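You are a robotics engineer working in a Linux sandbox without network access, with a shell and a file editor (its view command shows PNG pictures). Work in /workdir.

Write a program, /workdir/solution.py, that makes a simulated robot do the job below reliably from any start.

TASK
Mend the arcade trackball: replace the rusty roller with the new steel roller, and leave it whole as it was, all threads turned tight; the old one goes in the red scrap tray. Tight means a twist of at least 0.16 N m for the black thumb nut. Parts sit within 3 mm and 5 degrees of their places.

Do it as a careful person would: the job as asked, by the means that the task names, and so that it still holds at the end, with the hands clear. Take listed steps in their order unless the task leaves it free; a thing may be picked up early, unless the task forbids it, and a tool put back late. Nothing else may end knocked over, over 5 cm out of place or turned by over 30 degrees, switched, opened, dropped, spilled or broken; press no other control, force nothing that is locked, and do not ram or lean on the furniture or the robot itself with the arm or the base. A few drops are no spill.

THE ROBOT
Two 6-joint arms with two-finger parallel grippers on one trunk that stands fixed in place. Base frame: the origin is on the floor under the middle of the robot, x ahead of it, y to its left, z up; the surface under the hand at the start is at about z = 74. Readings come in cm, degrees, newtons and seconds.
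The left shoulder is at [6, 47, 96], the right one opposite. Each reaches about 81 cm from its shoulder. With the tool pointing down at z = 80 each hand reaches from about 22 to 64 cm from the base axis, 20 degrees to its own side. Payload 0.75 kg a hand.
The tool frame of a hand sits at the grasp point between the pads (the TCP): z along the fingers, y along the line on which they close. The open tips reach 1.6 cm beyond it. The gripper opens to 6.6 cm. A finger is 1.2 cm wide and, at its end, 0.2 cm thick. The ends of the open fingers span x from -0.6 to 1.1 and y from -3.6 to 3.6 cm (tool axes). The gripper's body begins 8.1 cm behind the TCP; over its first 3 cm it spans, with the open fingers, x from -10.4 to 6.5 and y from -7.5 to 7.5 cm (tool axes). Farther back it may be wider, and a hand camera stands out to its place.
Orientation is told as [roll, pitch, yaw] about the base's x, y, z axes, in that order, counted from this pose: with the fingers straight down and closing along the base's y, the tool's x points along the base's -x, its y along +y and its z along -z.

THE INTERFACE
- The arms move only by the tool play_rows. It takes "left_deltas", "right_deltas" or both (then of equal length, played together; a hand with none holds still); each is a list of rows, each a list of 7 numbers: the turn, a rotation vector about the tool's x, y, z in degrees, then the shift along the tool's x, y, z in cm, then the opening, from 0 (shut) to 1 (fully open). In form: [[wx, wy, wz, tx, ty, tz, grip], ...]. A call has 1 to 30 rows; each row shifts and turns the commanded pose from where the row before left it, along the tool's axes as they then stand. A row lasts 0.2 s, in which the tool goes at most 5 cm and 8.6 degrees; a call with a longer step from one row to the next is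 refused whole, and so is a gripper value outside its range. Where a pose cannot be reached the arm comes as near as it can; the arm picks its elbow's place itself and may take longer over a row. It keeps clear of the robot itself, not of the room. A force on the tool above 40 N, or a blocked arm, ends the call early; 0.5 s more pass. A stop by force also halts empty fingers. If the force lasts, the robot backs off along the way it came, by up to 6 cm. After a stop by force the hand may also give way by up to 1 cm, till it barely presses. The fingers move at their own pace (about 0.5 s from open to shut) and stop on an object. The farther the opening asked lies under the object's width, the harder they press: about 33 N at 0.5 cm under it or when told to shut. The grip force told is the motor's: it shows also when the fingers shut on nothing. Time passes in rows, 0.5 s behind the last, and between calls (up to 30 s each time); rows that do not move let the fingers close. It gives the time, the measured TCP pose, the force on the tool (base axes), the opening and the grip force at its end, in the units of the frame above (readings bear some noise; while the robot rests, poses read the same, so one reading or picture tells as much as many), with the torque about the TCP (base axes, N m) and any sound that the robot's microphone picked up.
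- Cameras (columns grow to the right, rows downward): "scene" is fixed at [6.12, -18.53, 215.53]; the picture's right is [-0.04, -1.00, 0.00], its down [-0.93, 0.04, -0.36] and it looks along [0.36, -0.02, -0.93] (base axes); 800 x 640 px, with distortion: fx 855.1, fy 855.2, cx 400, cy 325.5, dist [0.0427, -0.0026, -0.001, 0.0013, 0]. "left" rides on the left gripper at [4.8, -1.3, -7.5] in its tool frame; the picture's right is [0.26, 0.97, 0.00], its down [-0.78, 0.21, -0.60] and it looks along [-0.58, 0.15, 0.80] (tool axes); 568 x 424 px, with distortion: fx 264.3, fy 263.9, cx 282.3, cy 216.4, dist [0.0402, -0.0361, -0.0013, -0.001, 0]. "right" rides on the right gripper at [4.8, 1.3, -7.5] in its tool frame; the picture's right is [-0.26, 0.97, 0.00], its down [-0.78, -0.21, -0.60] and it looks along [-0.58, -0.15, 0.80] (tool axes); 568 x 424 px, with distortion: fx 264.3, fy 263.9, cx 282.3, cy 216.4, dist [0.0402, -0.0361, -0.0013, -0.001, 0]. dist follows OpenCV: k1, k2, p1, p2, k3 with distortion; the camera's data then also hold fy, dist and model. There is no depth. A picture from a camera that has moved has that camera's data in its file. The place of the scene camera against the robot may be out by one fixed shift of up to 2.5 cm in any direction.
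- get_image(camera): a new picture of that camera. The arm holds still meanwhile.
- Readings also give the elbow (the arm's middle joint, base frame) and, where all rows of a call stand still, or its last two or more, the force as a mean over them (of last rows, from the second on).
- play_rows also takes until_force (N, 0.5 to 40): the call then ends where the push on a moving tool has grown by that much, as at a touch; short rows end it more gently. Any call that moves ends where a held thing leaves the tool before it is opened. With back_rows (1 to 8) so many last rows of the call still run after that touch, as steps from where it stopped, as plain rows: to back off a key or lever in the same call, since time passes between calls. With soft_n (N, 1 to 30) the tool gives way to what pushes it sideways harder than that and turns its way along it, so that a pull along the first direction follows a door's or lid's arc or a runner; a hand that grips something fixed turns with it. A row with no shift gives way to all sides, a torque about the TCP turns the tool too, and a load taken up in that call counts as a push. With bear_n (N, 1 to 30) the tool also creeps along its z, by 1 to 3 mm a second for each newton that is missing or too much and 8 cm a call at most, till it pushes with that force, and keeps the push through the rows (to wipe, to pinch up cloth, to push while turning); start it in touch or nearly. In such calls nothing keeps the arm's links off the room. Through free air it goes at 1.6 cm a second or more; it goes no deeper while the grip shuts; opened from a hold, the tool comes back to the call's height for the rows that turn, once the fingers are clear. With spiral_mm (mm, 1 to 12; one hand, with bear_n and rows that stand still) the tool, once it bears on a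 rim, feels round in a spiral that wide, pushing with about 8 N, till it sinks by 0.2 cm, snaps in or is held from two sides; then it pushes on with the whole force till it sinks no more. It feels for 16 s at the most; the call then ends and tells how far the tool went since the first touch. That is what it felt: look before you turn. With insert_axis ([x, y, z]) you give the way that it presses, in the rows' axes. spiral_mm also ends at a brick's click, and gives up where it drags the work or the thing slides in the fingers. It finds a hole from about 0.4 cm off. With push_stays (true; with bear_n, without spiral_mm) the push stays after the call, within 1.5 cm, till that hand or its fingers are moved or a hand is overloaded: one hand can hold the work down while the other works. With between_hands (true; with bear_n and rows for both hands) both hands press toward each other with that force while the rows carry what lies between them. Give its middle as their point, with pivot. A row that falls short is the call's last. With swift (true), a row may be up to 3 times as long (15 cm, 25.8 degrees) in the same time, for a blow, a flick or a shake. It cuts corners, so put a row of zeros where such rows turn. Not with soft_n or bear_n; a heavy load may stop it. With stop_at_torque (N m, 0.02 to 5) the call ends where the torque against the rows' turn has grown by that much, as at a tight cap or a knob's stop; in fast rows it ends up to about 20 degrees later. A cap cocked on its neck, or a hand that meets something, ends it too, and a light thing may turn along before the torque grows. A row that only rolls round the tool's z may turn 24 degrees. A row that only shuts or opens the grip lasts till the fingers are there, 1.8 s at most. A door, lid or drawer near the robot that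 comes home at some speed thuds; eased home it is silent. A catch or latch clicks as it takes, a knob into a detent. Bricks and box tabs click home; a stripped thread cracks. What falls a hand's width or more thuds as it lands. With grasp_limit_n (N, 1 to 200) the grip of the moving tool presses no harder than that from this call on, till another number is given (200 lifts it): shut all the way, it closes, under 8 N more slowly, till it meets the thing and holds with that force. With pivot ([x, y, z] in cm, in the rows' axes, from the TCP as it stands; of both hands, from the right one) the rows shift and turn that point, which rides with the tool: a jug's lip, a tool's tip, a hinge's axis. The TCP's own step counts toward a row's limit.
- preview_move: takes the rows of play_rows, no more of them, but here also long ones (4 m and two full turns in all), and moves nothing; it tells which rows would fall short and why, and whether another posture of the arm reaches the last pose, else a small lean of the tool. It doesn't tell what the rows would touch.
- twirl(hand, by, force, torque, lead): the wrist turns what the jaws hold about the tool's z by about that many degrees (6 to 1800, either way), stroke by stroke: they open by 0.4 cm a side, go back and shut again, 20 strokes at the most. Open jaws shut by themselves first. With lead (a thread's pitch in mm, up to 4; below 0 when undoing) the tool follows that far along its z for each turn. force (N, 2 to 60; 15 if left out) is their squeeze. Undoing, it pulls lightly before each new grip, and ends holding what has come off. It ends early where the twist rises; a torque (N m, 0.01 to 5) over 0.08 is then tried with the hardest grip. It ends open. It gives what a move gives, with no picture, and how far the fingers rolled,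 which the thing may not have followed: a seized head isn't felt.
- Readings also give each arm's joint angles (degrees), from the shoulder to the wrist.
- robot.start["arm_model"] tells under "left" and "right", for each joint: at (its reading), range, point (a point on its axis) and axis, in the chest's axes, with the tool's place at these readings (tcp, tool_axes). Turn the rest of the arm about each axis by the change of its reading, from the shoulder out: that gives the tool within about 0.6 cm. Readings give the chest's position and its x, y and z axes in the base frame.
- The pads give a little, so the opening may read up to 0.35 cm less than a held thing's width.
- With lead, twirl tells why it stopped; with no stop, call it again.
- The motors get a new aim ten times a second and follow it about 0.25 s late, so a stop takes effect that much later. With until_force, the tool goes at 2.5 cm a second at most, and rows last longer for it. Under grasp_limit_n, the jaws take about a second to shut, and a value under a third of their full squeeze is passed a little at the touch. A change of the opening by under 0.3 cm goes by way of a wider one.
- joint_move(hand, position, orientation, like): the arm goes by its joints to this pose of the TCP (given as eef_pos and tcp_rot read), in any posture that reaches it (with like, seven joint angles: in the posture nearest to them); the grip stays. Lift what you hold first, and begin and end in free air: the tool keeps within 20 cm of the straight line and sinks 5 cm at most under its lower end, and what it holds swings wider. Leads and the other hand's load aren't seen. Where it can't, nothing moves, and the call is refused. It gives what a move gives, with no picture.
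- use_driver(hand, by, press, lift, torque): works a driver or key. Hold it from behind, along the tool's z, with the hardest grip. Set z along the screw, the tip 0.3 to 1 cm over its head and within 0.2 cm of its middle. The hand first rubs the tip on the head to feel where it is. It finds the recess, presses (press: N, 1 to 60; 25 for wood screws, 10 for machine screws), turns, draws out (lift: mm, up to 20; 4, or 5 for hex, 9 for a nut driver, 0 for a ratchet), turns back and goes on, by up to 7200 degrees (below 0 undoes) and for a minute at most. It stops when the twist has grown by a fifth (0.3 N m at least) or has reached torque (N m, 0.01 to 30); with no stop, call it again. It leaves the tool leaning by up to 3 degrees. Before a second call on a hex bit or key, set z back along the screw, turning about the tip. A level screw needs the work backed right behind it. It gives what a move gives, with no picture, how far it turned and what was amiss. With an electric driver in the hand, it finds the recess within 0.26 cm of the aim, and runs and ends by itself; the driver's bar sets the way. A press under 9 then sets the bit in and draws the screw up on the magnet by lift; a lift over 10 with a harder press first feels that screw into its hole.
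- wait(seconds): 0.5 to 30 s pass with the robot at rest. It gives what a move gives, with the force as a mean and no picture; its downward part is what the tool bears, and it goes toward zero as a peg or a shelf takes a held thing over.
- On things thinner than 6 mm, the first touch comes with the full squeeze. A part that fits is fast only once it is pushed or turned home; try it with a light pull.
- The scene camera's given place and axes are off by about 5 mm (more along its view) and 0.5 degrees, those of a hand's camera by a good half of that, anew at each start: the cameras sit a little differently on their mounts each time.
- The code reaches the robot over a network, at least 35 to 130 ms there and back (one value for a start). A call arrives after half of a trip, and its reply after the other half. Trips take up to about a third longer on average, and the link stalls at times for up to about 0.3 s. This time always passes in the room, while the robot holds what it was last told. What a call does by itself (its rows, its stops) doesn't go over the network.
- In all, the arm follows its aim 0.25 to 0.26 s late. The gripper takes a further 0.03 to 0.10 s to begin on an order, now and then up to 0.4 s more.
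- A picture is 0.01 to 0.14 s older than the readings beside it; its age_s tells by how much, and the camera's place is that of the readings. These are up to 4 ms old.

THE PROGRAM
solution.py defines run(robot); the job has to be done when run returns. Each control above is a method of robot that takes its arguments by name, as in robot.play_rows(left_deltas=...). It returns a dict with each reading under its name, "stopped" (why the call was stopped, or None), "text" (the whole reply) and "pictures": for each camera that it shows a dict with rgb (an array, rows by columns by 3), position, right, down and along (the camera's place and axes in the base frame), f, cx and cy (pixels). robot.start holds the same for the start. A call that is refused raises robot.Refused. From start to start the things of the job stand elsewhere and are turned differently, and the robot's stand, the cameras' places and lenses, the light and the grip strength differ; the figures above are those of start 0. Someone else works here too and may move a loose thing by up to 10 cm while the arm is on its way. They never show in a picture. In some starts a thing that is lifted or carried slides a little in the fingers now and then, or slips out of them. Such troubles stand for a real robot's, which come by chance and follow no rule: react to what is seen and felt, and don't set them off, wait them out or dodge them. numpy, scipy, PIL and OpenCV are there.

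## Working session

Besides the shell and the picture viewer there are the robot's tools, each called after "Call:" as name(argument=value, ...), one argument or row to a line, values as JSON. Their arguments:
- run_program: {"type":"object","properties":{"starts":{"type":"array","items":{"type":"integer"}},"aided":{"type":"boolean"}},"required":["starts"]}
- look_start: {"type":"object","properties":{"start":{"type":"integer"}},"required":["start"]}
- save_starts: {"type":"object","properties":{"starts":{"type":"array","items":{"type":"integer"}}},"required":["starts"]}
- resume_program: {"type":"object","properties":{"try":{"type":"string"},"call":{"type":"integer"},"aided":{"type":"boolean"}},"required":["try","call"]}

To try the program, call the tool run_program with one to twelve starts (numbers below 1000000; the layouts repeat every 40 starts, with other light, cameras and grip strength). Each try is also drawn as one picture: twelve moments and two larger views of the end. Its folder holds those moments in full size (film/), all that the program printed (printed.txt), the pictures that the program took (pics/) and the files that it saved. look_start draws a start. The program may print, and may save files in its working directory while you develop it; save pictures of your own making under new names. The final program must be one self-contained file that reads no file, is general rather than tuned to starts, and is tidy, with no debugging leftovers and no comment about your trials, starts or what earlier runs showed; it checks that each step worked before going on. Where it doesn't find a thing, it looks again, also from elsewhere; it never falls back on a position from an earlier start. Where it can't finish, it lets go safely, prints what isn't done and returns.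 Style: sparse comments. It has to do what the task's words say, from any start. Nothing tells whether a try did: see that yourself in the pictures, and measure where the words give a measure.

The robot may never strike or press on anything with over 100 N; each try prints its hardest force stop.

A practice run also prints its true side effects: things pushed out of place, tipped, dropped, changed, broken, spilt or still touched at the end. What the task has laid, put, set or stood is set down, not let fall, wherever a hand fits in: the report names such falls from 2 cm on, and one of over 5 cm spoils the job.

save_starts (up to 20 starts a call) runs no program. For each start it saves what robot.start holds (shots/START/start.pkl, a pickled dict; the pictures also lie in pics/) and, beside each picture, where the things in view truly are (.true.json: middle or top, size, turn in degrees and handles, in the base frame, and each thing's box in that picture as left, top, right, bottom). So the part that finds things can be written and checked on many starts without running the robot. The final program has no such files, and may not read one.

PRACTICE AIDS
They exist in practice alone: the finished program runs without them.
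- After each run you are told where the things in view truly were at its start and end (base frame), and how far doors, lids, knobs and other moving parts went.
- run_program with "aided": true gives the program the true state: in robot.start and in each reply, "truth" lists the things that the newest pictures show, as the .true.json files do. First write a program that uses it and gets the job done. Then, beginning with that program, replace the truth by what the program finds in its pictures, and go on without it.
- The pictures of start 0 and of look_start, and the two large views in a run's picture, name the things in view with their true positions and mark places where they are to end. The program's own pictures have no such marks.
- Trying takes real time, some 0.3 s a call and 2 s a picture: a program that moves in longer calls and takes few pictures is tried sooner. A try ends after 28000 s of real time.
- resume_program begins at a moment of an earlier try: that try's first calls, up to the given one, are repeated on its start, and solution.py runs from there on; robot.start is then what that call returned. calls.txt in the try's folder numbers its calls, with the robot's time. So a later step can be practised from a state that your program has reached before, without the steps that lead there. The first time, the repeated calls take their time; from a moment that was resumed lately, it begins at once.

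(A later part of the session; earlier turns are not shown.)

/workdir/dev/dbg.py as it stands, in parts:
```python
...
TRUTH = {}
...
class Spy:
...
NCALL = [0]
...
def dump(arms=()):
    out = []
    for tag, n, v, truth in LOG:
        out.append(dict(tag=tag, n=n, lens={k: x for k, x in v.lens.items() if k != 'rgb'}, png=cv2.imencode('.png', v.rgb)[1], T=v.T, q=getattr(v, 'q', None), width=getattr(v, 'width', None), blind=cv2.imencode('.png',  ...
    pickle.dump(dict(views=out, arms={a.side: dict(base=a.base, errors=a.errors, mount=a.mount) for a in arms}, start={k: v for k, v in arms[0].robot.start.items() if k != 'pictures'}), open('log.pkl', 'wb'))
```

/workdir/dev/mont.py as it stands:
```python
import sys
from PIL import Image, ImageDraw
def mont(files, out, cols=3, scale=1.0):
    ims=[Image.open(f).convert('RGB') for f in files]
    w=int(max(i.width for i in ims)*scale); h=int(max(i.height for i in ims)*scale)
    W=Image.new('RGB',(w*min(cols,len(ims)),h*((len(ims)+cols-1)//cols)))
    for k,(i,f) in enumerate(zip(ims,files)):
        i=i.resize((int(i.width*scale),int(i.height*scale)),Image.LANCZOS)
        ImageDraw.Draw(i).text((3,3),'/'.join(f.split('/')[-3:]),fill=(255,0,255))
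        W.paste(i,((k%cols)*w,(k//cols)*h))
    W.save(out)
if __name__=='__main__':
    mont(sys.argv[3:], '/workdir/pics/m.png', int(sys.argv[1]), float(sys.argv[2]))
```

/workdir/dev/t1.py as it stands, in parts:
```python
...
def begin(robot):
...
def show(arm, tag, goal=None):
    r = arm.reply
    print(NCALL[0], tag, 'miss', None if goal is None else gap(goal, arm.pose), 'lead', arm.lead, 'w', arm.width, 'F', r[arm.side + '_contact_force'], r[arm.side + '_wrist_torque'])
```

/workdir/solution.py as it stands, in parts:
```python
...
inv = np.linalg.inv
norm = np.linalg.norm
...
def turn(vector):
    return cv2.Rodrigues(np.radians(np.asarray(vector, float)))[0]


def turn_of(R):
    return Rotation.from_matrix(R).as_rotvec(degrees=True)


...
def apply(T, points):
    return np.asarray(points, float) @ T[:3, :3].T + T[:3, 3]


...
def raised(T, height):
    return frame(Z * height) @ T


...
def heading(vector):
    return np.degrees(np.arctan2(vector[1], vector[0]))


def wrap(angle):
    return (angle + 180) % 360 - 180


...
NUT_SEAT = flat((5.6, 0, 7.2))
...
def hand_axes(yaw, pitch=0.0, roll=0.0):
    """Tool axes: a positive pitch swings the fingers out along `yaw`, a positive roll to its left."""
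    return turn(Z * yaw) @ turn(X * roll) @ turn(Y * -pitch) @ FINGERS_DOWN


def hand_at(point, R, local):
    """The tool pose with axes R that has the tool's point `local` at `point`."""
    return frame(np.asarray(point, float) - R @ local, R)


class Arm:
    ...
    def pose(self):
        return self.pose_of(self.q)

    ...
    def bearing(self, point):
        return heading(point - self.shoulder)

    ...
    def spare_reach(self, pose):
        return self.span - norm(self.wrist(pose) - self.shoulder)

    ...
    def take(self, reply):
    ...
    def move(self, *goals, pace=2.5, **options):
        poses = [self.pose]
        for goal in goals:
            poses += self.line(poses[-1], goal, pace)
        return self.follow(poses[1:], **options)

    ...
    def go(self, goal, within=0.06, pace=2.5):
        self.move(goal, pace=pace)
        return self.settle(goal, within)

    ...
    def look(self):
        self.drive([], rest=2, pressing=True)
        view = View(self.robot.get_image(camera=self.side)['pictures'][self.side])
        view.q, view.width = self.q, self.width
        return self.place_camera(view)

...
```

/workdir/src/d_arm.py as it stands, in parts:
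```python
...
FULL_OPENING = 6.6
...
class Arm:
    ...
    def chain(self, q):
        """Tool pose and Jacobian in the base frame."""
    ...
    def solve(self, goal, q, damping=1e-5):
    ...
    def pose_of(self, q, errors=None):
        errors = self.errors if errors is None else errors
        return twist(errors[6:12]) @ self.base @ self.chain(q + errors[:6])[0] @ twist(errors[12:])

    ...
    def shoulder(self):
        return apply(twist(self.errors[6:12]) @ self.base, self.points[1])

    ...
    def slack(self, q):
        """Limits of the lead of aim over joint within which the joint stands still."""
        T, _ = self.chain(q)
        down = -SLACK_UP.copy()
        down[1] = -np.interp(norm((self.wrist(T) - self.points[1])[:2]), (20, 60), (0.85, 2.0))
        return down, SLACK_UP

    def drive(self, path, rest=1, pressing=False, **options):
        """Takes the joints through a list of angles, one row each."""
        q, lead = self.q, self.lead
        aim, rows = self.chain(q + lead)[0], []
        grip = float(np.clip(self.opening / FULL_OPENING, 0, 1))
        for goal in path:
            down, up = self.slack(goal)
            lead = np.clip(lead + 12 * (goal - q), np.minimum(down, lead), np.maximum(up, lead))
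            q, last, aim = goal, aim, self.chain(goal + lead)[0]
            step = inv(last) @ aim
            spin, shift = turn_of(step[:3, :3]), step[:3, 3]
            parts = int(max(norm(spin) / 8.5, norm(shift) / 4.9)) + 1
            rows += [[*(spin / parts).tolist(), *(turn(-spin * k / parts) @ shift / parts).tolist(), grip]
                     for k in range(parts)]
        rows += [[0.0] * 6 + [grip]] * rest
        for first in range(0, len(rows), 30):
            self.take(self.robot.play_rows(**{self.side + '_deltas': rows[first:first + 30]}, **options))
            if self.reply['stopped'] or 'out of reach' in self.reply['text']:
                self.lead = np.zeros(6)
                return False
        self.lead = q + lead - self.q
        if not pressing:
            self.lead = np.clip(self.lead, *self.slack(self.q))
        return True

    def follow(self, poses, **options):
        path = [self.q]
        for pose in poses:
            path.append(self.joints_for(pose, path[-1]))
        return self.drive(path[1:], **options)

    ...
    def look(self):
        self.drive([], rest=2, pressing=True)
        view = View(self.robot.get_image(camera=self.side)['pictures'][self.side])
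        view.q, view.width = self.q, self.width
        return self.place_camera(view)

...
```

```bash
cd /workdir && cat dev/dbg.py dev/t1.py dev/m4.py; grep -v "stops so far" runs/010_start1/printed.txt | cut -c1-260 | head -120
```

```text
# ---- dev only
import pickle
np.set_printoptions(precision=2, suppress=True, linewidth=200)
LOG = []
TAG = ['']
TRUTH = {}
def note_truth(r):
    for t in r.get('truth') or []:
        if 'centre' in t: TRUTH[t['name']] = t
class Spy:
    def __init__(self, robot):
        self.r = robot; self.start = robot.start; self.Refused = robot.Refused; self.n = 0; note_truth(robot.start)
    def __getattr__(self, name):
        def call(**k):
            out = getattr(self.r, name)(**k); self.n += 1; note_truth(out); NCALL[0] = self.n
            odd = [l for l in out['text'].split('\n') if not l.startswith(('time', 'left_', 'right_', 'chest', 'taken')) and 'joints allow' not in l]
            if odd: print('  !', self.n, odd)
            return out
        return call
NCALL = [0]
_vinit = View.__init__
def _init(self, picture):
    _vinit(self, picture); LOG.append((TAG[0], NCALL[0], self, dict(TRUTH)))
View.__init__ = _init
def dump(arms=()):
    out = []
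    for tag, n, v, truth in LOG:
        out.append(dict(tag=tag, n=n, lens={k: x for k, x in v.lens.items() if k != 'rgb'}, png=cv2.imencode('.png', v.rgb)[1], T=v.T, q=getattr(v, 'q', None), width=getattr(v, 'width', None), blind=cv2.imencode('.png', v.blind)[1], truth=truth, notes=getattr(v, 'notes', None)))
    pickle.dump(dict(views=out, arms={a.side: dict(base=a.base, errors=a.errors, mount=a.mount) for a in arms}, start={k: v for k, v in arms[0].robot.start.items() if k != 'pictures'}), open('log.pkl', 'wb'))
def placed(shapes, T):
    out = []
    for s in shapes:
        n = Shape(s.colour, s.centre + T[:3, 3], s.half, solid=s.solid); n.rounded = s.rounded; out.append(n)
    return out
WHOLE = placed(COVER, COVER_SEAT) + placed(NUT, NUT_SEAT) + [BOARD, Shape(None, (0, 0, 4.8), [BALL_RADIUS] * 3, 'xyz'), box(None, (-5.8, 7.5), (-5.8, 5.8), (0, 0.4)), box(None, (-5.5, 7.2), (-5.5, 5.5), (0, 3.8))]

def find_trackball(view, board_z):
    probes = [('orange', (x, y, 7.6)) for x in (-0.3, 0.8, 1.9) for y in (-4.2, 4.2)] + [('dark', (5.6, 0, 7.5))] * 3
    probes += [('cream', (x, y, 6.5)) for x in (-4.3, 5.8) for y in (-3.8, 3.8)] + [('blue', (x, y, 0)) for x in (14, 18) for y in (-6, 6)]
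    best = (0, None)
    for pixel, _ in view.blobs('yellow')[:20]:
        origin = view.at_height(pixel, board_z + 6.8) - Z * 6.8
        for yaw in range(0, 360, 6):
            T = flat(origin, yaw)
            score = np.mean([sample(view.colour(c), view.project(apply(T, p))) for c, p in probes])
            if score > best[0]: best = score, T
    return best

def calibrate(arm, stations):
    views, marks = [], []
    top = np.array([0, 0, 6.8])
    for point, distance, off, pitch in stations:
        point = np.array(point, float)
        arm.move(arm.viewpoint(point, distance, arm.bearing(point) + off, pitch))
        view = arm.look(); views.append(view)
        arm.fit_mount(views)
        if len(views) <= 3:
            arm.place_camera(view)
            expected = view.project(top)
            area = np.pi * (2.3 * view.pixels_per_cm(top)) ** 2
            balls = [c for c, a in view.blobs('yellow') if .3 * area < a < 2.5 * area and norm(c - expected) < 130]
            if balls:
                marks.append((view, top, balls[0]))
                for bar in BARS:
                    point = apply(COVER_SEAT, bar.centre)
                    near = view.project(point) + balls[0] - expected
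                    bars = [c for c, a in view.blobs('orange', area * .1) if norm(c - near) < 2.5 * view.pixels_per_cm(top)]
                    if bars: marks.append((view, point, bars[0]))
                arm.fit_to_marks(marks)
            print('marks', len(marks), arm.errors)
        if len(views) == 3: print(arm.fit_to_edges(views, WHOLE), arm.errors)
    print(arm.fit_to_edges(views, WHOLE), arm.errors, gap(arm.mount, CAMERA_MOUNT[arm.side]))
    return views

def begin(robot):
    right, left = Arm(robot, 'right'), Arm(robot, 'left')
    for arm in (left, right):
        arm.move(frame(arm.shoulder * [1, .85, 1] + [20, 0, 7], hand_axes(0)))
    view = View(robot.get_image(camera='scene')['pictures']['scene'])
    score, T = find_trackball(view, 74.8)
    T, share = fit_part([view], WHOLE, T, (.4, .4, 4, 2, 2, 2), (10, 6, 4, 3, 2))
    print('scene', score, share, gap(T, HOME))
    view.T = inv(T) @ view.T
    for arm in (left, right): arm.base = inv(flat((*T[:2, 3], 74.8), heading(T[:3, 0])))
    calibrate(right, [((0, 0, 6.5), 24, -20, 0), ((0, 0, 6.5), 20, 45, 0), ((0, 0, 6.5), 19, -75, 0), ((1, 0, 6.5), 16, -130, 0), ((2, 0, 6.5), 15, -20, 15), ((1, 0, 6.5), 16, 120, -5),
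                      ((3, -14, 0), 27, 50, 0), ((8, -20, 0), 25, -20, -15), ((-6, -12, 0), 26, -20, -10)])
    return right, left

def show(arm, tag, goal=None):
    r = arm.reply
    print(NCALL[0], tag, 'miss', None if goal is None else gap(goal, arm.pose), 'lead', arm.lead, 'w', arm.width, 'F', r[arm.side + '_contact_force'], r[arm.side + '_wrist_torque'])
def tr(*names):
    return ' | '.join(f"{n.split()[-1]} {t['centre']} y{t['yaw']} t{t['tilt']}" for n, t in TRUTH.items() if any(k in n for k in names))
NUT_GRIP = np.array([0.3, 0, 1.2])
def run(robot):
    robot = Spy(robot)
    A, left = begin(robot)
    try:
        P = NUT_SEAT[:3, 3].copy(); b = A.bearing(P)
        at = lambda a, dz=0: hand_at(P + Z * dz, hand_axes(b + a, 18), NUT_GRIP)
        A.opening = 3.8
        A.move(raised(A.pose, 13 - A.pose[2, 3]), at(-35, 5)); A.go(at(-35, 1.5)); A.go(at(-35), pace=.4); show(A, 'at', at(-35)); A.look()
        for i in range(30):
            A.grip(0, pressing=True); show(A, 'shut', at(-35))
            if i == 0: A.look()
            A.follow([at(a) for a in np.linspace(-35, 35, 11)[1:]], pressing=True); show(A, 'turned', at(35))
            z0 = A.pose[2, 3]
            A.move(raised(A.pose, .6), pressing=True, pace=.3); show(A, 'pulled', at(35)); print(tr('nut', 'housing'))
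            if A.pose[2, 3] - z0 > .3: break
            P[2] = apply(A.pose, NUT_GRIP)[2] - .03
            A.opening = 3.8
            A.drive([A.q - A.lead * .8], rest=2); show(A, 'open', at(35))
            A.follow([at(a) for a in np.linspace(35, -35, 11)[1:]]); A.settle(at(-35), .1)
        A.move(raised(A.pose, 3)); A.look(); print(tr('nut', 'housing'))
    finally:
        dump((A, left))
scene 0.9060611 0.9267515923566879 [ 0.23 -0.1   0.22 47.57 -5.73 74.78]
marks 3 [-0.1  -0.04 -0.07 -0.58 -0.64 -0.07  0.    0.    0.02  1.41  0.09  0.11  0.   -0.   -0.   -0.   -0.   -0.  ]
marks 6 [-0.08 -0.03 -0.06 -1.22 -1.05 -0.24 -0.    0.   -0.08  0.89  0.13  0.14 -0.   -0.02 -0.   -0.01  0.    0.  ]
marks 9 [-0.14 -0.06 -0.11 -0.18 -2.39 -0.46  0.01  0.   -0.05  0.65 -0.98  0.21 -0.02 -0.04 -0.   -0.01  0.01  0.  ]
0.8792912513842747 [-0.15  0.04 -0.4   0.23 -3.74 -0.86 -0.16 -0.15  0.05  0.17 -1.8  -0.05 -0.02 -0.17 -0.01 -0.04  0.   -0.02]
0.890284757118928 [-0.11  0.39 -0.85 -0.21 -3.65 -0.79  0.08  0.13  0.09 -0.07 -1.7   0.08 -0.05 -0.13 -0.01 -0.05  0.01 -0.01] [ 0.06 -0.02  0.15  0.23  0.27 -0.82]
41 at miss [ 0.    0.11 -0.11 -0.02  0.01 -0.1 ] lead [-0.08  0.7  -0.22  0.    0.    0.  ] w 3.81 F [-2.7, -3.5, 1.4] [0.0, 0.05, 0.01]
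44 shut miss [-0.1   0.13  0.08 -0.02  0.01 -0.06] lead [-0.08  0.75 -0.4   0.01  0.18 -0.24] w 2.45 F [1.5, 1.1, 7.2] [-0.07, 0.19, 0.02]
47 turned miss [-0.28  0.26  0.51  0.01 -0.04 -0.07] lead [-0.14  1.33 -1.38  0.03  1.01 -0.64] w 2.45 F [-6.1, -5.0, 2.3] [0.01, 0.06, -0.05]
48 pulled miss [ 0.33 -0.32  0.41  0.04  0.32 -0.04] lead [ 0.11 -2.41 -1.56  0.05  0.74  0.29] w 2.45 F [3.3, 3.1, -9.8] [0.12, -0.29, -0.06]
nut [51.6, -4.4, 82.0] y-21.0 t0 | housing [46.9, -4.2, 78.4] y-92.0 t0
49 open miss [-0.22 -0.58  0.71  0.09  0.52  0.01] lead [ 0.08  0.7  -0.22  0.    0.    0.  ] w 3.81 F [-7.6, -5.9, 21.0] [0.0, 0.33, 0.07]
58 shut miss [ 0.4  -0.38  0.69 -0.29  0.36 -0.04] lead [ 0.17 -0.57  0.62  0.11 -0.64 -0.65] w 2.42 F [-7.8, -18.8, 19.0] [0.1, -0.06, 0.05]
59 turned miss [-0.49  0.12  0.58 -0.13  0.09 -0.03] lead [ 0.12  1.21 -1.26 -0.2   0.99 -0.79] w 2.42 F [-10.0, -20.8, 22.1] [-0.07, -0.18, -0.11]
60 pulled miss [-0.44 -0.01  0.76 -0.09  0.09  0.  ] lead [ 0.09 -2.28 -1.84 -0.24  1.78 -0.05] w 2.42 F [6.7, -4.9, 4.6] [0.16, -0.19, 0.03]
nut [51.7, -4.3, 82.0] y43.0 t0 | housing [46.9, -4.2, 78.3] y-92.0 t0
61 open miss [-1.59 -0.38  1.34  0.3  -0.45 -0.04] lead [0. 0. 0. 0. 0. 0.] w 3.78 F [5.5, 5.3, 2.6] [-0.07, 0.0, -0.06]
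64 shut miss [ 0.44 -0.15  0.52 -0.19  0.23 -0.04] lead [ 0.25 -0.12  0.9   0.25 -0.68 -0.23] w 2.38 F [-7.8, -11.1, 0.2] [0.29, -0.18, 0.08]
65 turned miss [ 0.06  0.23  0.45 -0.12  0.15 -0.09] lead [ 0.01  1.07 -0.79  0.51  0.41 -0.56] w 2.38 F [-10.8, -10.8, 4.9] [0.0, -0.14, -0.06]
66 pulled miss [ 0.7   0.27  0.19 -0.04  0.18 -0.12] lead [-0.15 -2.45 -0.8   0.51  0.52  0.05] w 2.38 F [-3.5, -2.0, -10.9] [0.15, -0.27, -0.04]
nut [51.7, -4.3, 82.1] y114.0 t0 | housing [46.9, -4.2, 78.4] y-91.0 t0
67 open miss [ 0.67  0.85  0.63 -0.13  0.13  0.04] lead [0.07 0.7  0.11 0.   0.   0.  ] w 3.81 F [-9.4, -9.5, 19.7] [-0.03, 0.33, 0.14]
76 shut miss [ 0.21  0.13  0.25 -0.11  0.28  0.03] lead [ 0.18 -1.42 -0.21  0.13 -0.44 -0.34] w 2.38 F [0.8, -2.3, 6.4] [0.13, -0.16, 0.07]
77 turned miss [-0.2  -0.    0.56 -0.11  0.32  0.01] lead [ 0.24  1.52 -1.9  -0.05  1.01 -0.37] w 2.38 F [-3.7, -6.5, 16.2] [-0.08, -0.34, -0.07]
78 pulled miss [ 0.31 -0.54  0.76 -0.    0.49  0.05] lead [ 0.26 -2.44 -2.05  0.07  0.94 -0.21] w 2.38 F [12.8, 8.1, -2.3] [0.05, -0.08, 0.04]
nut [51.7, -4.4, 82.1] y-175.0 t0 | housing [46.9, -4.3, 78.3] y-92.0 t0
79 open miss [-0.33 -0.74  0.96  0.22  0.52 -0.05] lead [-0.08  0.7  -0.22  0.    0.    0.  ] w 3.78 F [4.5, 3.2, 36.7] [-0.37, -0.57, 0.02]
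88 shut miss [ 0.24  0.23  0.16 -0.34  0.23 -0.14] lead [ 0.19 -1.92  0.12  0.29  0.02 -0.04] w 2.38 F [4.4, 2.9, -0.2] [-0.32, 0.12, -0.04]
89 turned miss [-0.38  0.31  0.83 -0.23  0.04 -0.19] lead [ 0.06  1.04 -0.63  0.31  0.67 -0.63] w 2.38 F [-6.5, -7.8, 8.0] [-0.07, -0.01, -0.05]
90 pulled miss [ 0.63 -0.3   0.25 -0.08  0.29 -0.25] lead [ 0.09 -2.8   0.22  0.35 -0.53  0.33] w 2.38 F [-5.9, -4.4, -11.0] [0.22, -0.3, -0.02]
nut [51.6, -4.5, 82.2] y-103.0 t1 | housing [46.9, -4.3, 78.4] y-92.0 t1
91 open miss [ 0.7  -0.89 -0.   -0.22  0.26  0.21] lead [0.04 0.7  0.22 0.   0.   0.  ] w 3.88 F [-13.4, -10.8, 19.6] [0.04, 0.4, 0.03]
100 shut miss [ 0.24 -0.14  0.14 -0.16  0.31  0.2 ] lead [ 0.35 -1.72 -0.29  0.18  0.16 -0.13] w 2.38 F [9.1, 1.5, 7.0] [-0.24, 0.09, -0.05]
101 turned miss [ 0.08  0.23  0.21 -0.2   0.32  0.15] lead [ 0.2   1.08 -1.26  0.32  0.77  0.09] w 2.38 F [-8.1, -13.2, 13.7] [-0.18, -0.27, -0.07]
102 pulled miss [ 0.07  0.15  0.11 -0.17  0.34  0.23] lead [ 0.23 -2.26 -1.97 -0.16  1.67  0.43] w 2.38 F [14.1, 6.0, -0.9] [-0.16, 0.23, 0.06]
nut [51.8, -4.3, 82.1] y-31.0 t0 | housing [47.1, -4.2, 78.3] y-91.0 t0
103 open miss [-0.7   0.07 -0.25  0.25 -0.11 -0.09] lead [-0.08  0.7   0.22  0.    0.    0.  ] w 3.81 F [-8.7, -12.6, 29.4] [-0.31, 0.22, 0.08]
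112 shut miss [ 0.28 -0.66  0.98 -0.02  0.46 -0.15] lead [ 0.13  0.83  0.14 -0.09 -0.46 -0.51] w 2.38 F [10.3, -3.7, 32.9] [0.01, -0.19, -0.08]
113 turned miss [ 0.05 -0.05  0.96 -0.14  0.55 -0.13] lead [ 0.34  1.92 -2.36  0.08  0.95 -0.89] w 2.38 F [-0.3, -17.5, 26.9] [-0.11, -0.24, -0.16]
114 pulled miss [ 0.09 -0.36  1.01 -0.1   0.52 -0.08] lead [ 0.35 -2.45 -2.38 -0.19  1.3   0.06] w 2.38 F [13.6, -2.1, 4.7] [0.23, -0.57, -0.02]
nut [51.8, -4.2, 82.1] y39.0 t0 | housing [47.1, -4.2, 78.3] y-91.0 t0
115 open miss [-0.42 -0.85  0.92  0.62  0.13 -0.01] lead [0. 0. 0. 0. 0. 0.] w 4.17 F [0.0, 1.1, 5.3] [0.04, -0.19, -0.04]
118 shut miss [ 0.48  0.26  0.44 -0.15  0.18 -0.12] lead [ 0.08  0.06  1.04  0.22 -1.11  0.02] w 2.38 F [-7.8, -9.9, 0.4] [0.15, 0.0, 0.01]
119 turned miss [ 0.3  -0.01  0.09 -0.26  0.22 -0.12] lead [ 0.16  0.23  1.    0.48 -0.95 -0.07] w 2.38 F [-7.2, -8.1, 2.3] [0.05, -0.37, -0.03]
120 pulled miss [ 0.88 -0.34 -0.44 -0.11  0.25 -0.3 ] lead [ 0.06 -2.64  0.42  0.19 -0.65  0.31] w 2.38 F [-1.9, -1.6, -10.7] [0.11, -0.33, 0.0]
nut [51.7, -4.2, 82.3] y112.0 t1 | housing [47.1, -4.1, 78.5] y-91.0 t1
121 open miss [ 1.11 -0.78 -0.95  0.13  0.24  0.26] lead [-0.08  0.7  -0.22  0.    0.    0.  ] w 3.78 F [-7.1, -4.6, 11.1] [0.0, -0.34, -0.07]
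130 shut miss [-0.11  0.11  0.46 -0.18  0.2   0.22] lead [ 0.14 -1.86 -0.07  0.2  -0.16 -0.45] w 2.38 F [0.5, -0.7, -0.1] [-0.06, 0.02, -0.02]
131 turned miss [ 0.21 -0.12  0.17 -0.29  0.25  0.22] lead [ 0.24  0.01  0.77  0.29 -0.53 -0.41] w 2.38 F [-8.8, -8.4, 9.8] [-0.1, -0.24, -0.04]
132 pulled miss [ 1.29 -0.5   0.23 -0.24  0.33  0.12] lead [ 0.08 -3.28  1.65  0.77 -1.44 -0.59] w 2.38 F [0.4, 0.7, -5.7] [-0.2, 0.2, 0.0]
nut [51.8, -4.3, 82.3] y-175.0 t1 | housing [47.1, -4.2, 78.4] y-91.0 t1
133 open miss [ 1.81 -1.27  0.6  -0.41  0.29  0.11] lead [-0.08  0.7   0.22  0.    0.    0.  ] w 3.85 F [-12.2, -8.8, 20.8] [0.03, 0.36, 0.08]
142 shut miss [ 0.14  0.03  0.35 -0.11  0.17  0.07] lead [ 0.24 -1.97  0.08  0.24 -0.41 -0.32] w 2.38 F [3.0, -4.8, 6.6] [-0.16, -0.2, 0.05]
143 turned miss [-0.24  0.09  1.39 -0.32  0.36  0.04] lead [ 0.31  1.27 -1.49  0.29  1.09 -1.14] w 2.38 F [-5.2, -11.4, 18.0] [0.02, -0.24, -0.08]
144 pulled miss [ 0.21 -0.56  1.65 -0.21  0.46  0.06] lead [ 0.33 -2.67 -1.16  0.02  0.74 -0.33] w 2.38 F [4.5, -1.0, -2.5] [0.09, -0.36, -0.11]
nut [51.9, -4.2, 82.2] y-104.0 t0 | housing [47.2, -4.1, 78.4] y-90.0 t0
145 open miss [-0.23 -1.39  2.32  0.09  0.28 -0.04] lead [-0.08  0.7   0.22  0.    0.    0.  ] w 3.67 F [-11.3, -12.5, 35.5] [-0.5, -0.53, -0.22]
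151 shut miss [-0.08  0.31 -0.01 -0.18  0.17 -0.03] lead [ 0.27  0.38  0.49  0.1  -0.55  0.24] w 2.38 F [-4.3, -5.5, 3.4] [0.0, -0.1, 0.02]
152 turned miss [ 0.33 -0.09  0.17 -0.37  0.22 -0.04] lead [ 0.23 -0.36  2.02  0.38 -1.46 -0.19] w 2.38 F [-10.3, -10.8, 3.3] [0.06, -0.34, -0.05]
153 pulled miss [ 0.77 -0.28 -0.61 -0.22  0.01 -0.43] lead [-0.03 -3.05  1.59  0.17 -1.23  0.29] w 2.38 F [-7.5, -5.1, -11.6] [0.04, -0.37, -0.04]
nut [51.8, -3.9, 82.6] y-31.0 t2 | housing [47.2, -4.0, 78.6] y-89.0 t2
nut [51.5, -4.4, 83.6] y-31.0 t7 | housing [47.3, -4.4, 79.1] y-90.0 t7
```

```bash
cd /workdir && ls runs/010_start1 runs/010_start1/film runs/010_start1/pics; cat runs/010_start1/calls.txt | sed -n 38,70p | cut -c1-200; cat shots/1/pics/000_scene.true.json 2>/dev/null | head -100; ls shots/1 shots/1/pics
```

```text
runs/010_start1:
calls.txt
film
film.png
log.pkl
pics
printed.txt
solution.py

runs/010_start1/film:
00_0s.png
01_12s.png
02_36s.png
03_53s.png
04_70s.png
05_87s.png
06_97s.png
07_115s.png
08_136s.png
09_163s.png
10_193s.png
11_223s.png

runs/010_start1/pics:
000_left.json
000_left.png
000_right.json
000_right.png
000_scene.json
000_scene.png
004_scene.json
004_scene.png
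008_right.json
008_right.png
011_right.json
011_right.png
015_right.json
015_right.png
018_right.json
018_right.png
022_right.json
022_right.png
026_right.json
026_right.png
030_right.json
030_right.png
033_right.json
033_right.png
037_right.json
037_right.png
052_right.json
052_right.png
056_right.json
056_right.png
186_right.json
186_right.png
38 59.1 s play_rows
39 60.1 s play_rows
40 61.9 s play_rows
41 62.9 s play_rows
42 63.8 s play_rows
43 63.9 s get_image
44 65.3 s play_rows
45 66.3 s play_rows
46 66.4 s get_image
47 69.2 s play_rows
48 70.4 s play_rows
49 71.8 s play_rows
50 74.6 s play_rows
51 75.6 s play_rows
52 76.6 s play_rows
53 77.6 s play_rows
54 78.6 s play_rows
55 79.5 s play_rows
56 80.5 s play_rows
57 81.5 s play_rows
58 82.9 s play_rows
59 85.7 s play_rows
60 86.9 s play_rows
61 88.2 s play_rows
62 91.0 s play_rows
63 92.0 s play_rows
64 93.3 s play_rows
65 96.1 s play_rows
66 97.4 s play_rows
67 98.8 s play_rows
68 101.6 s play_rows
69 102.6 s play_rows
70 103.6 s play_rows
{"time_s": 0.0, "things": [{"name": "new steel roller", "centre": [49.8, -24.1, 75.7], "size": [5.6, 2.3, 2.3], "yaw": -57.0, "tilt": 9, "foot_top_z": [74.2, 77.2], "box": [498, 302, 515, 317]}, {"name": "large yellow ball", "centre": [46.0, -4.0, 79.6], "size": [5.7, 5.7, 5.7], "yaw": -90.0, "tilt": 0, "foot_top_z": [76.7, 82.5], "box": [380, 344, 411, 373]}, {"name": "cream trackball cover", "centre": [46.8, -4.0, 80.7], "size": [11.0, 12.7, 4.2], "yaw": -90.0, "tilt": 0, "foot_top_z": [78.6, 82.8], "box": [352, 311, 431, 402]}, {"name": "black thumb nut", "centre": [51.6, -4.0, 82.0], "size": [2.6, 2.5, 1.4], "yaw": -90.0, "tilt": 0, "foot_top_z": [81.3, 82.7], "box": [378, 317, 394, 334]}, {"name": "red scrap tray", "top": [47.5, 27.0, 75.2], "size": [11.4, 9.4], "yaw": -90.0},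 {"name": "arcade trackball housing", "centre": [46.9, -4.0, 78.3], "size": [11.6, 13.3, 7.1], "yaw": -90.0, "tilt": 0, "foot_top_z": [74.8, 81.9], "box": [351, 325, 432, 410]}, {"name": "blue work board", "centre": [53.5, -4.0, 75.4], "size": [80.0, 30.0, 2.9], "yaw": -90.0, "tilt": 0, "foot_top_z": [74.0, 76.9], "box": [142, 201, 629, 469]}, {"name": "red scrap tray", "centre": [47.5, 27.0, 76.0], "size": [12.0, 10.0, 2.5], "yaw": -90.0, "tilt": 0, "foot_top_z": [74.8, 77.3], "box": [174, 371, 240, 446]}]}shots/1:
pics
start.pkl

shots/1/pics:
000_left.json
000_left.png
000_left.true.json
000_right.json
000_right.png
000_right.true.json
000_scene.json
000_scene.png
000_scene.true.json
```

View /workdir/runs/010_start1/film.png

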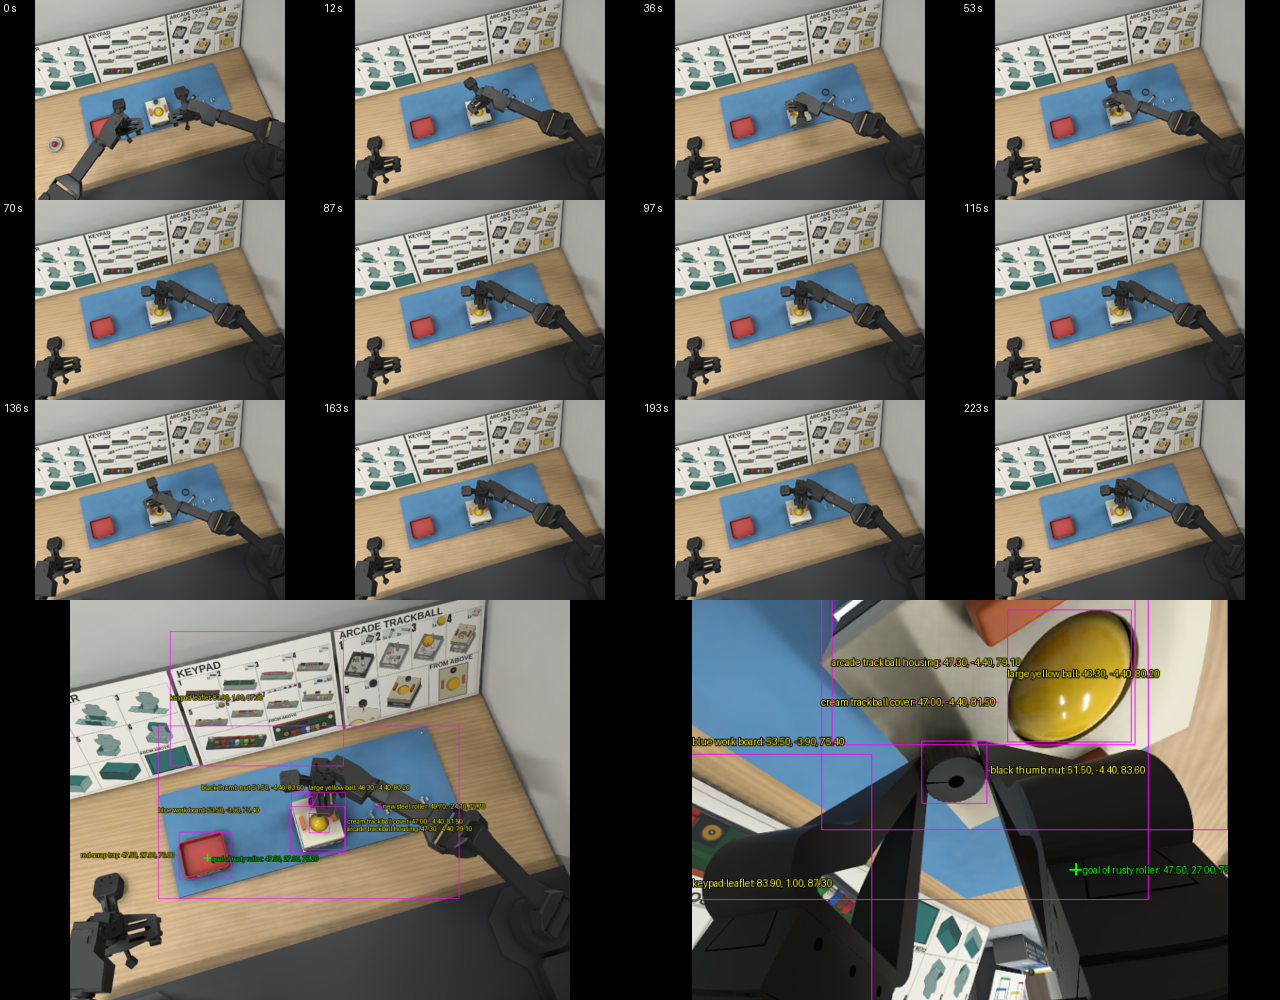

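```bash
cd /workdir && python3 dev/mont.py 2 1.4 runs/010_start1/pics/052_right.png runs/010_start1/pics/056_right.png runs/010_start1/pics/186_right.png runs/010_start1/pics/022_right.png
```

```text
(no output)
```

View /workdir/pics/m.png

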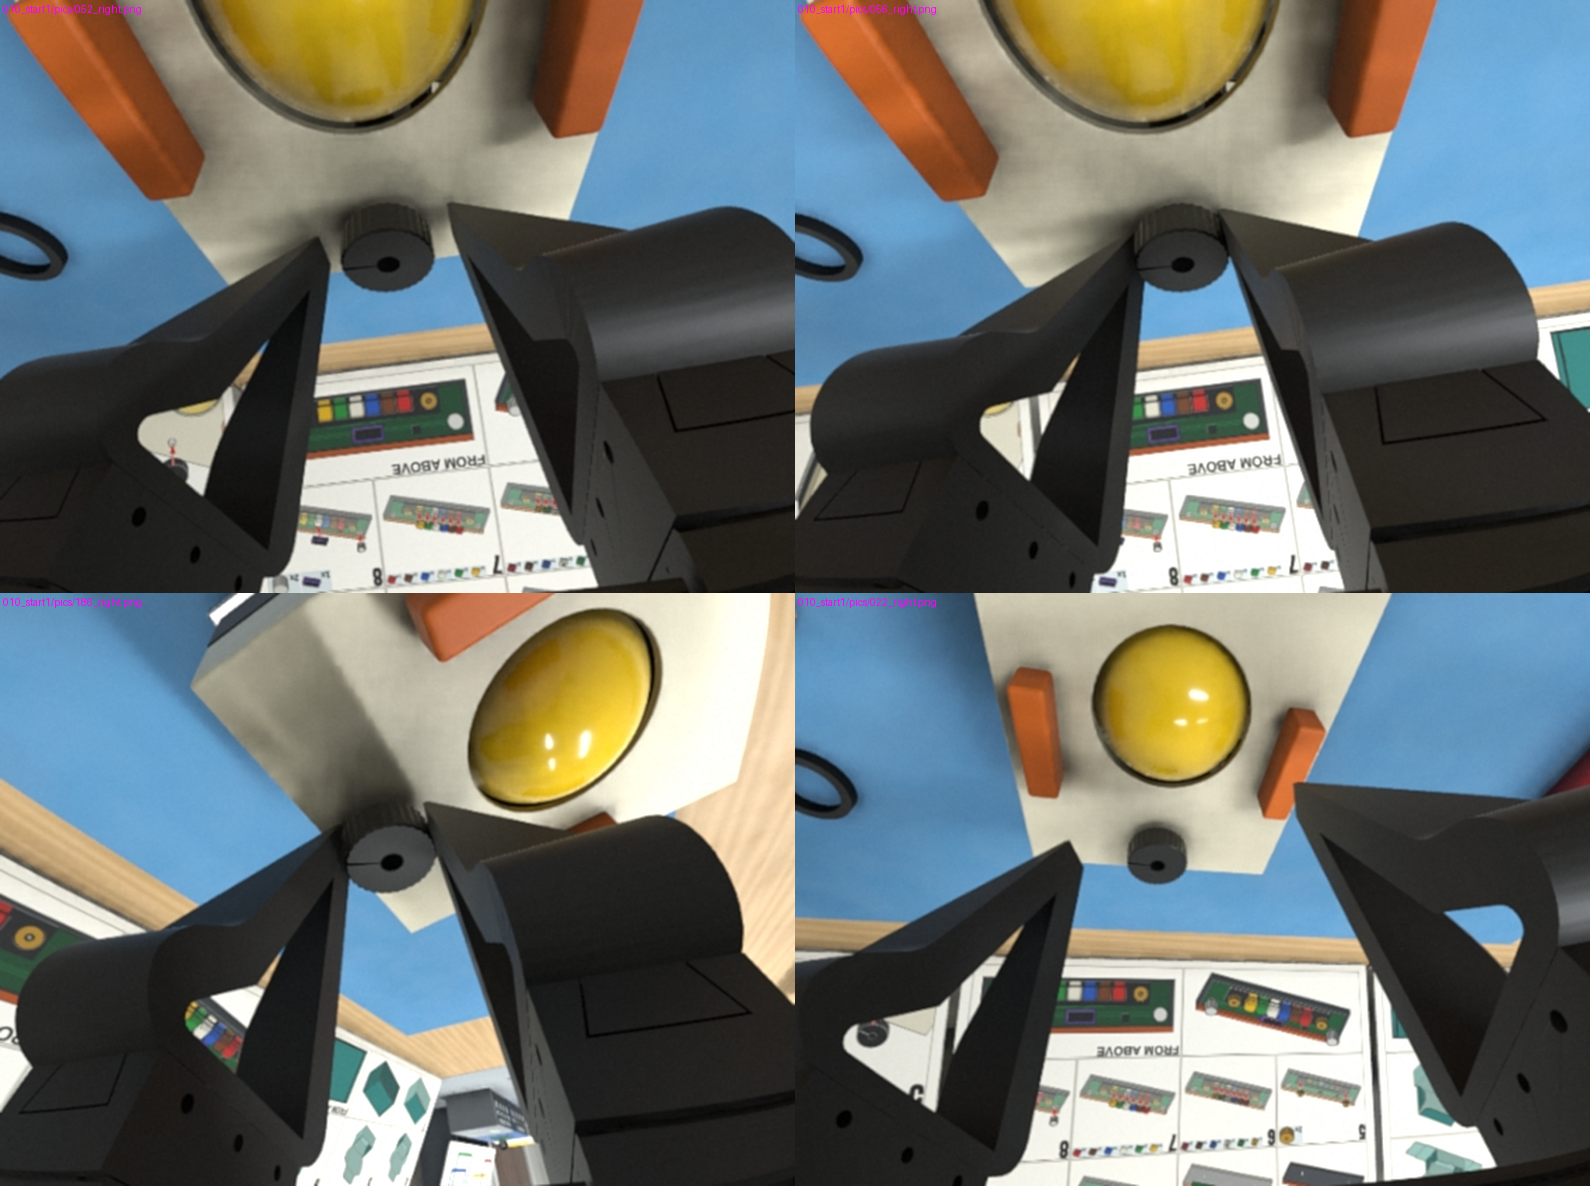

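```bash
cd /workdir && python3 - <<'E'
import re
s=open('dev/dbg.py').read()
s=s.replace("and 'joints allow' not in l]","and 'joints allow' not in l and 'stops so far' not in l]")
s+='''
def tr(*names):
    return ' | '.join(f"{' '.join(n.split()[::len(n.split())-1 or 1])} {t['centre']} y{t['yaw']} t{t['tilt']}" for n, t in TRUTH.items() if any(k in n for k in names))
'''
open('dev/dbg.py','w').write(s)
E
cat > dev/m5.py <<'E'
NUT_GRIP = np.array([0.1, 0, 1.25])
def run(robot):
    robot = Spy(robot)
    A, left = begin(robot)
    try:
        P = NUT_SEAT[:3, 3].copy(); b = A.bearing(P)
        for lean in range(0, 30):
            at = lambda a, dz=0: hand_at(P + Z * dz, hand_axes(b, lean) @ turn(Z * -a), NUT_GRIP)
            if A.spare_reach(at(0, 1)) > 1.2: break
        print('lean', lean)
        A.opening = 3.8
        A.move(raised(A.pose, 13 - A.pose[2, 3]), at(-45, 5)); A.go(at(-45, 1.5)); A.go(at(-45), pace=.4); show(A, 'at', at(-45)); A.look()
        for i in range(12):
            A.take(robot.twirl(hand='right', by=-270, force=15, torque=.5 if i == 0 else .3, lead=-1)); show(A, 'tw', at(-45)); print(A.reply['time'], tr('nut', 'housing'))
            if A.width < 2.8: break
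        A.opening = 0 if A.width < 2.8 else 3.8
        A.lead = np.zeros(6)
        A.look()
        A.move(raised(A.pose, 3)); A.look(); print(tr('nut', 'housing'))
    finally:
        dump((A, left))
E
cat src/[a-d]_*.py dev/dbg.py dev/t1.py dev/m5.py > solution.py
```

```text
(no output)
```

Call:
run_program(
  starts=[10,1],
  aided=true,
)

```text
start 10: the program ran to its end; ended at 170 s after 57 calls; force stops 0; side effects: none; picture: runs/011_start10/film.png
truly, at the start (base frame, cm): new steel roller middle [60.3, -19.2, 75.7], turned -131.0 degrees; large yellow ball middle [46.0, -24.0, 79.6], turned -90.0 degrees; cream trackball cover middle [46.8, -24.0, 80.7], turned -90.0 degrees; black thumb nut middle [51.6, -24.0, 82.0], turned -90.0 degrees; red scrap tray top [47.5, 7.0, 75.2], turned -90.0 degrees; red scrap tray middle [47.5, 7.0, 76.0], turned -90.0 degrees; red trackball ball middle [44.5, 26.2, 76.4], turned 17.0 degrees; arcade trackball housing middle [46.9, -24.0, 78.3], turned -90.0 degrees; small white dish middle [44.5, 26.2, 75.0], turned 17.0 degrees; blue work board middle [53.5, -24.0, 75.4], turned -90.0 degrees
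truly, at the end (base frame, cm): new steel roller middle [60.3, -19.2, 75.7], turned -131.0 degrees; large yellow ball middle [46.1, -24.2, 79.6], turned -88.0 degrees; cream trackball cover middle [47.0, -24.2, 80.7], turned -90.0 degrees; black thumb nut middle [51.7, -24.2, 82.1], turned 87.0 degrees; red scrap tray top [47.5, 7.0, 75.2], turned -90.0 degrees; arcade trackball housing middle [47.0, -24.2, 78.3], turned -90.0 degrees; blue work board middle [53.5, -24.0, 75.4], turned -90.0 degrees; keypad leaflet middle [83.9, -19.0, 87.3], turned -90.0 degrees; red scrap tray middle [47.5, 7.0, 76.0], turned -90.0 degrees; red trackball ball middle [44.5, 26.2, 76.4], turned 17.0 degrees; small white dish middle [44.5, 26.2, 75.0], turned 17.0 degrees; blue test lead middle [51.0, 58.7, 74.2]
scene 0.98539495 0.8063492063492064 [ -0.46   0.06  -0.13  45.24 -26.94  74.6 ]
marks 3 [-0.11  0.05  0.14 -1.07  1.08 -0.22  0.   -0.    0.15 -0.72 -2.33  0.06  0.    0.   -0.    0.   -0.    0.  ]
marks 6 [-0.11  0.04  0.14 -0.89  0.93 -0.45  0.   -0.    0.21 -0.72 -2.53  0.08 -0.    0.01 -0.    0.    0.   -0.  ]
marks 9 [-0.15  0.02  0.16 -0.5   1.07 -1.19  0.   -0.    0.13 -0.59 -2.74  0.25 -0.02 -0.02 -0.01 -0.01  0.01 -0.  ]
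0.8639308855291576 [-0.35 -0.03 -0.04  0.19  2.32 -2.69 -0.   -0.01 -0.6  -0.12 -2.72  0.02 -0.02 -0.15 -0.02 -0.03  0.01  0.  ]
0.8879310344827587 [-0.23  0.14 -0.06  0.3   2.23 -2.08 -0.05 -0.06 -0.07 -0.05 -2.86  0.08  0.   -0.17 -0.01 -0.04  0.02 -0.06] [ 0.06 -0.01 -0.01 -0.01  0.21  0.01]
lean 0
47 at miss [-0.14  0.12  0.07 -0.01  0.07  0.  ] lead [ 0.04 -1.58 -0.06  0.    0.    0.  ] w 3.81 F [7.1, 4.3, -1.0] [0.03, 0.02, -0.04]
  ! 50 ['fingers rolled: -270.0', 'strokes: 3']
50 tw miss [  0.19   1.64 -88.14  -0.1   -0.61  -0.64] lead [ 0.05 -1.54 -0.11  0.    0.02  0.01] w 6.6 F [-1.5, -0.3, -0.4] [0.03, -0.05, 0.0]
114.4 black nut [51.6, -24.2, 82.1] y180.0 t0 | arcade housing [46.9, -24.1, 78.3] y-91.0 t0
  ! 51 ['fingers rolled: -270.0', 'strokes: 5']
51 tw miss [   1.37    0.9  -177.03    0.2     0.27   -1.23] lead [ 0.05 -1.54 -0.11  0.    0.02  0.01] w 3.81 F [-2.2, 0.0, -0.2] [0.06, -0.06, 0.02]
164.0 black nut [51.7, -24.2, 82.1] y86.0 t0 | arcade housing [46.9, -24.2, 78.3] y-90.0 t0
  ! 52 ['fingers rolled: 0.0', 'strokes: 0', 'stopped: the grip shut on nothing']
52 tw miss [   1.24    0.16 -176.74    0.14    0.58   -1.32] lead [ 0.05 -1.54 -0.11  0.    0.02  0.01] w 0.14 F [2.5, 0.6, -0.1] [0.0, 0.09, 0.0]
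166.1 black nut [51.7, -24.2, 82.1] y87.0 t0 | arcade housing [47.0, -24.2, 78.3] y-90.0 t0
black nut [51.7, -24.2, 82.1] y87.0 t0 | arcade housing [47.0, -24.2, 78.3] y-90.0 t0

start 1: the program ran to its end; ended at 95 s after 56 calls; force stops 0; side effects: none; picture: runs/011_start1/film.png
truly, at the start (base frame, cm): new steel roller middle [49.8, -24.1, 75.7], turned -57.0 degrees; large yellow ball middle [46.0, -4.0, 79.6], turned -90.0 degrees; cream trackball cover middle [46.8, -4.0, 80.7], turned -90.0 degrees; black thumb nut middle [51.6, -4.0, 82.0], turned -90.0 degrees; red scrap tray top [47.5, 27.0, 75.2], turned -90.0 degrees; arcade trackball housing middle [46.9, -4.0, 78.3], turned -90.0 degrees; blue work board middle [53.5, -4.0, 75.4], turned -90.0 degrees; red scrap tray middle [47.5, 27.0, 76.0], turned -90.0 degrees
truly, at the end (base frame, cm): large yellow ball middle [46.1, -3.9, 79.6], turned -88.0 degrees; cream trackball cover middle [46.9, -3.9, 80.7], turned -89.0 degrees; black thumb nut middle [51.7, -3.8, 82.0], turned -62.0 degrees; red scrap tray top [47.5, 27.0, 75.2], turned -90.0 degrees; arcade trackball housing middle [46.9, -3.9, 78.3], turned -89.0 degrees; blue work board middle [53.5, -4.0, 75.4], turned -90.0 degrees; keypad leaflet middle [83.9, 1.0, 87.3], turned -90.0 degrees; red scrap tray middle [47.5, 27.0, 76.0], turned -90.0 degrees; red trackball ball middle [45.7, 52.6, 76.4], turned -32.0 degrees; small white dish middle [45.7, 52.6, 75.0], turned -32.0 degrees
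scene 0.9060611 0.9267515923566879 [ 0.23 -0.1   0.22 47.57 -5.73 74.78]
marks 3 [-0.1  -0.04 -0.07 -0.58 -0.66 -0.09  0.    0.    0.03  1.43  0.1   0.1   0.   -0.   -0.   -0.   -0.   -0.  ]
marks 6 [-0.08 -0.03 -0.06 -1.26 -1.05 -0.26 -0.    0.   -0.08  0.9   0.18  0.14 -0.   -0.02 -0.   -0.01  0.    0.  ]
marks 9 [-0.14 -0.06 -0.12 -0.2  -2.49 -0.44  0.01  0.   -0.06  0.6  -1.02  0.24 -0.02 -0.04 -0.   -0.01  0.    0.  ]
0.876243093922652 [-0.16  0.25 -0.21  0.28 -4.14 -0.92 -0.19 -0.15  0.01  0.14 -1.86  0.26 -0.01 -0.2  -0.01 -0.05  0.   -0.02]
0.8860971524288107 [-0.12  0.32 -0.56 -0.14 -3.93 -0.79  0.    0.16  0.08 -0.06 -1.75  0.21 -0.02 -0.13 -0.01 -0.06  0.02  0.05] [ 0.04 -0.01  0.14  0.23  0.27 -0.83]
lean 14
47 at miss [-0.07  0.11 -0.03 -0.04 -0.03 -0.26] lead [-0.08  0.7   0.21  0.    0.    0.  ] w 3.74 F [-4.2, -3.2, 10.5] [-0.06, -0.08, 0.0]
  ! 50 ['fingers rolled: -139.0', 'strokes: 3', 'stopped: it turns too hard, or the strokes slip, at about 0.12 N m']
50 tw miss [  23.78   20.09 -134.84   -1.17    0.69   -1.41] lead [-0.08  0.7   0.21  0.    0.    0.  ] w 4.09 F [2.5, 2.0, 0.7] [0.03, -0.05, -0.01]
88.5 black nut [51.7, -3.8, 82.0] y-57.0 t0 | arcade housing [46.9, -3.9, 78.3] y-89.0 t0
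  ! 51 ['fingers rolled: 0.0', 'strokes: 0', 'stopped: the jaws are shut, and hold nothing']
51 tw miss [  23.55   19.57 -134.96   -1.01    0.91   -1.06] lead [-0.08  0.7   0.21  0.    0.    0.  ] w 0.03 F [-3.6, -3.4, -1.1] [-0.02, 0.07, 0.01]
92.0 black nut [51.7, -3.8, 82.0] y-62.0 t0 | arcade housing [46.9, -3.9, 78.3] y-89.0 t0
black nut [51.7, -3.8, 82.0] y-62.0 t0 | arcade housing [46.9, -3.9, 78.3] y-89.0 t0
```

```bash
cd /workdir && python3 - <<'E'
s=open('src/d_arm.py').read()
old=s[s.index("    def drive(self"):s.index("    def follow(self")]
new='''    def drive(self, path, rest=1, touching=False, ease=False, **options):
        """Takes the joints through a list of angles; `ease` leaves the shoulder without torque."""
        q, lead = self.q, self.lead
        aim, rows = self.chain(q + lead)[0], []
        grip = float(np.clip(self.opening / FULL_OPENING, 0, 1))
        for goal in path:
            down, up = self.slack(goal)
            lead = np.clip(lead + 12 * (goal - q), down, up)
            if ease:
                lead[1] = (down[1] + up[1]) / 2
            q, last, aim = goal, aim, self.chain(goal + lead)[0]
            step = inv(last) @ aim
            spin, shift = turn_of(step[:3, :3]), step[:3, 3]
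            parts = int(max(norm(spin) / 8.5, norm(shift) / 4.9)) + 1
            rows += [[*(spin / parts).tolist(), *(turn(-spin * k / parts) @ shift / parts).tolist(), grip]
                     for k in range(parts)]
        rows += [[0.0] * 6 + [grip]] * rest
        for first in range(0, len(rows), 30):
            self.take(self.robot.play_rows(**{self.side + '_deltas': rows[first:first + 30]}, **options))
            if self.reply['stopped'] or 'out of reach' in self.reply['text']:
                self.lead = np.zeros(6)
                return False
        self.lead = q + lead - self.q
        if path and not touching:
            self.lead = np.clip(self.lead, *self.slack(self.q))
        return True

    def swivel(self, local, stations, **options):
        """Takes a point of the tool through (point, yaw) stations with level jaws and a still shoulder."""
        def miss(q):
            T = self.pose_of(q)
            return np.r_[apply(T, local) - point, np.degrees(T[2, 1]), wrap(heading(T[:3, 1]) - 90 - yaw)]

        free, path = np.delete(np.eye(6), 1, axis=0), [self.q]
        for point, yaw in stations:
            q = path[-1]
            for _ in range(3):
                now = miss(q)
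                q = q - np.linalg.solve(np.transpose([miss(q + e) - now for e in free * 0.01]), now * 0.01) @ free
            path.append(q)
        return self.drive(path[1:], ease=True, **options)

'''
s=s.replace(old,new).replace("self.drive([], rest=2, pressing=True)","self.drive([], rest=2)")
open('src/d_arm.py','w').write(s)
E
cat > dev/m5.py <<'E'
NUT_GRIP = np.array([0.3, 0, 1.25])
def run(robot):
    robot = Spy(robot)
    A, left = begin(robot)
    try:
        P = NUT_SEAT[:3, 3].copy(); b = A.bearing(P)
        for lean in range(0, 30):
            at = lambda dz=0: hand_at(P + Z * dz, hand_axes(b, lean), NUT_GRIP)
            if A.spare_reach(at(1)) > 1.5: break
        print('lean', lean)
        A.opening = 3.6
        A.move(raised(A.pose, 13 - A.pose[2, 3]), at(5)); A.go(at(1.5)); A.go(at(.3), pace=.4); show(A, 'at', at(.3)); A.look()
        def sh(tag, h):
            r = A.reply
            print(NCALL[0], tag, P + Z * h - apply(A.pose, NUT_GRIP), 'q2 %.2f' % A.q[1], 'lead', A.lead, A.width, r['right_contact_force'], 'tz %.2f' % (A.pose[:3, 2] @ r['right_wrist_torque']))
        h = 0
        A.swivel(NUT_GRIP, [(P, b + a) for a in np.linspace(0, -40, 7)[1:]])
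        for i in range(32):
            if i < 6: sh('back', h)
            A.grip(0, grasp_limit_n=200 if i < 2 else 12)
            dh = .1 * 80 / 360
            A.swivel(NUT_GRIP, [(P + Z * (h + dh * s), b - 40 + 80 * s) for s in np.linspace(0, 1, 12)[1:]], touching=True); h += dh
            sh('turned', h); print('     ', tr('nut', 'housing'))
            A.grip(3.6)
            if i % 4 == 3: A.look()
            A.swivel(NUT_GRIP, [(P + Z * h, b + a) for a in np.linspace(40, -40, 12)[1:]])
            A.swivel(NUT_GRIP, [(P + Z * h, b - 40)])
        A.grip(0)
        A.move(raised(A.pose, 3)); A.look(); print(tr('nut', 'housing'))
    finally:
        dump((A, left))
E
cat src/[a-d]_*.py dev/dbg.py dev/t1.py dev/m5.py > solution.py
```

```text
(no output)
```

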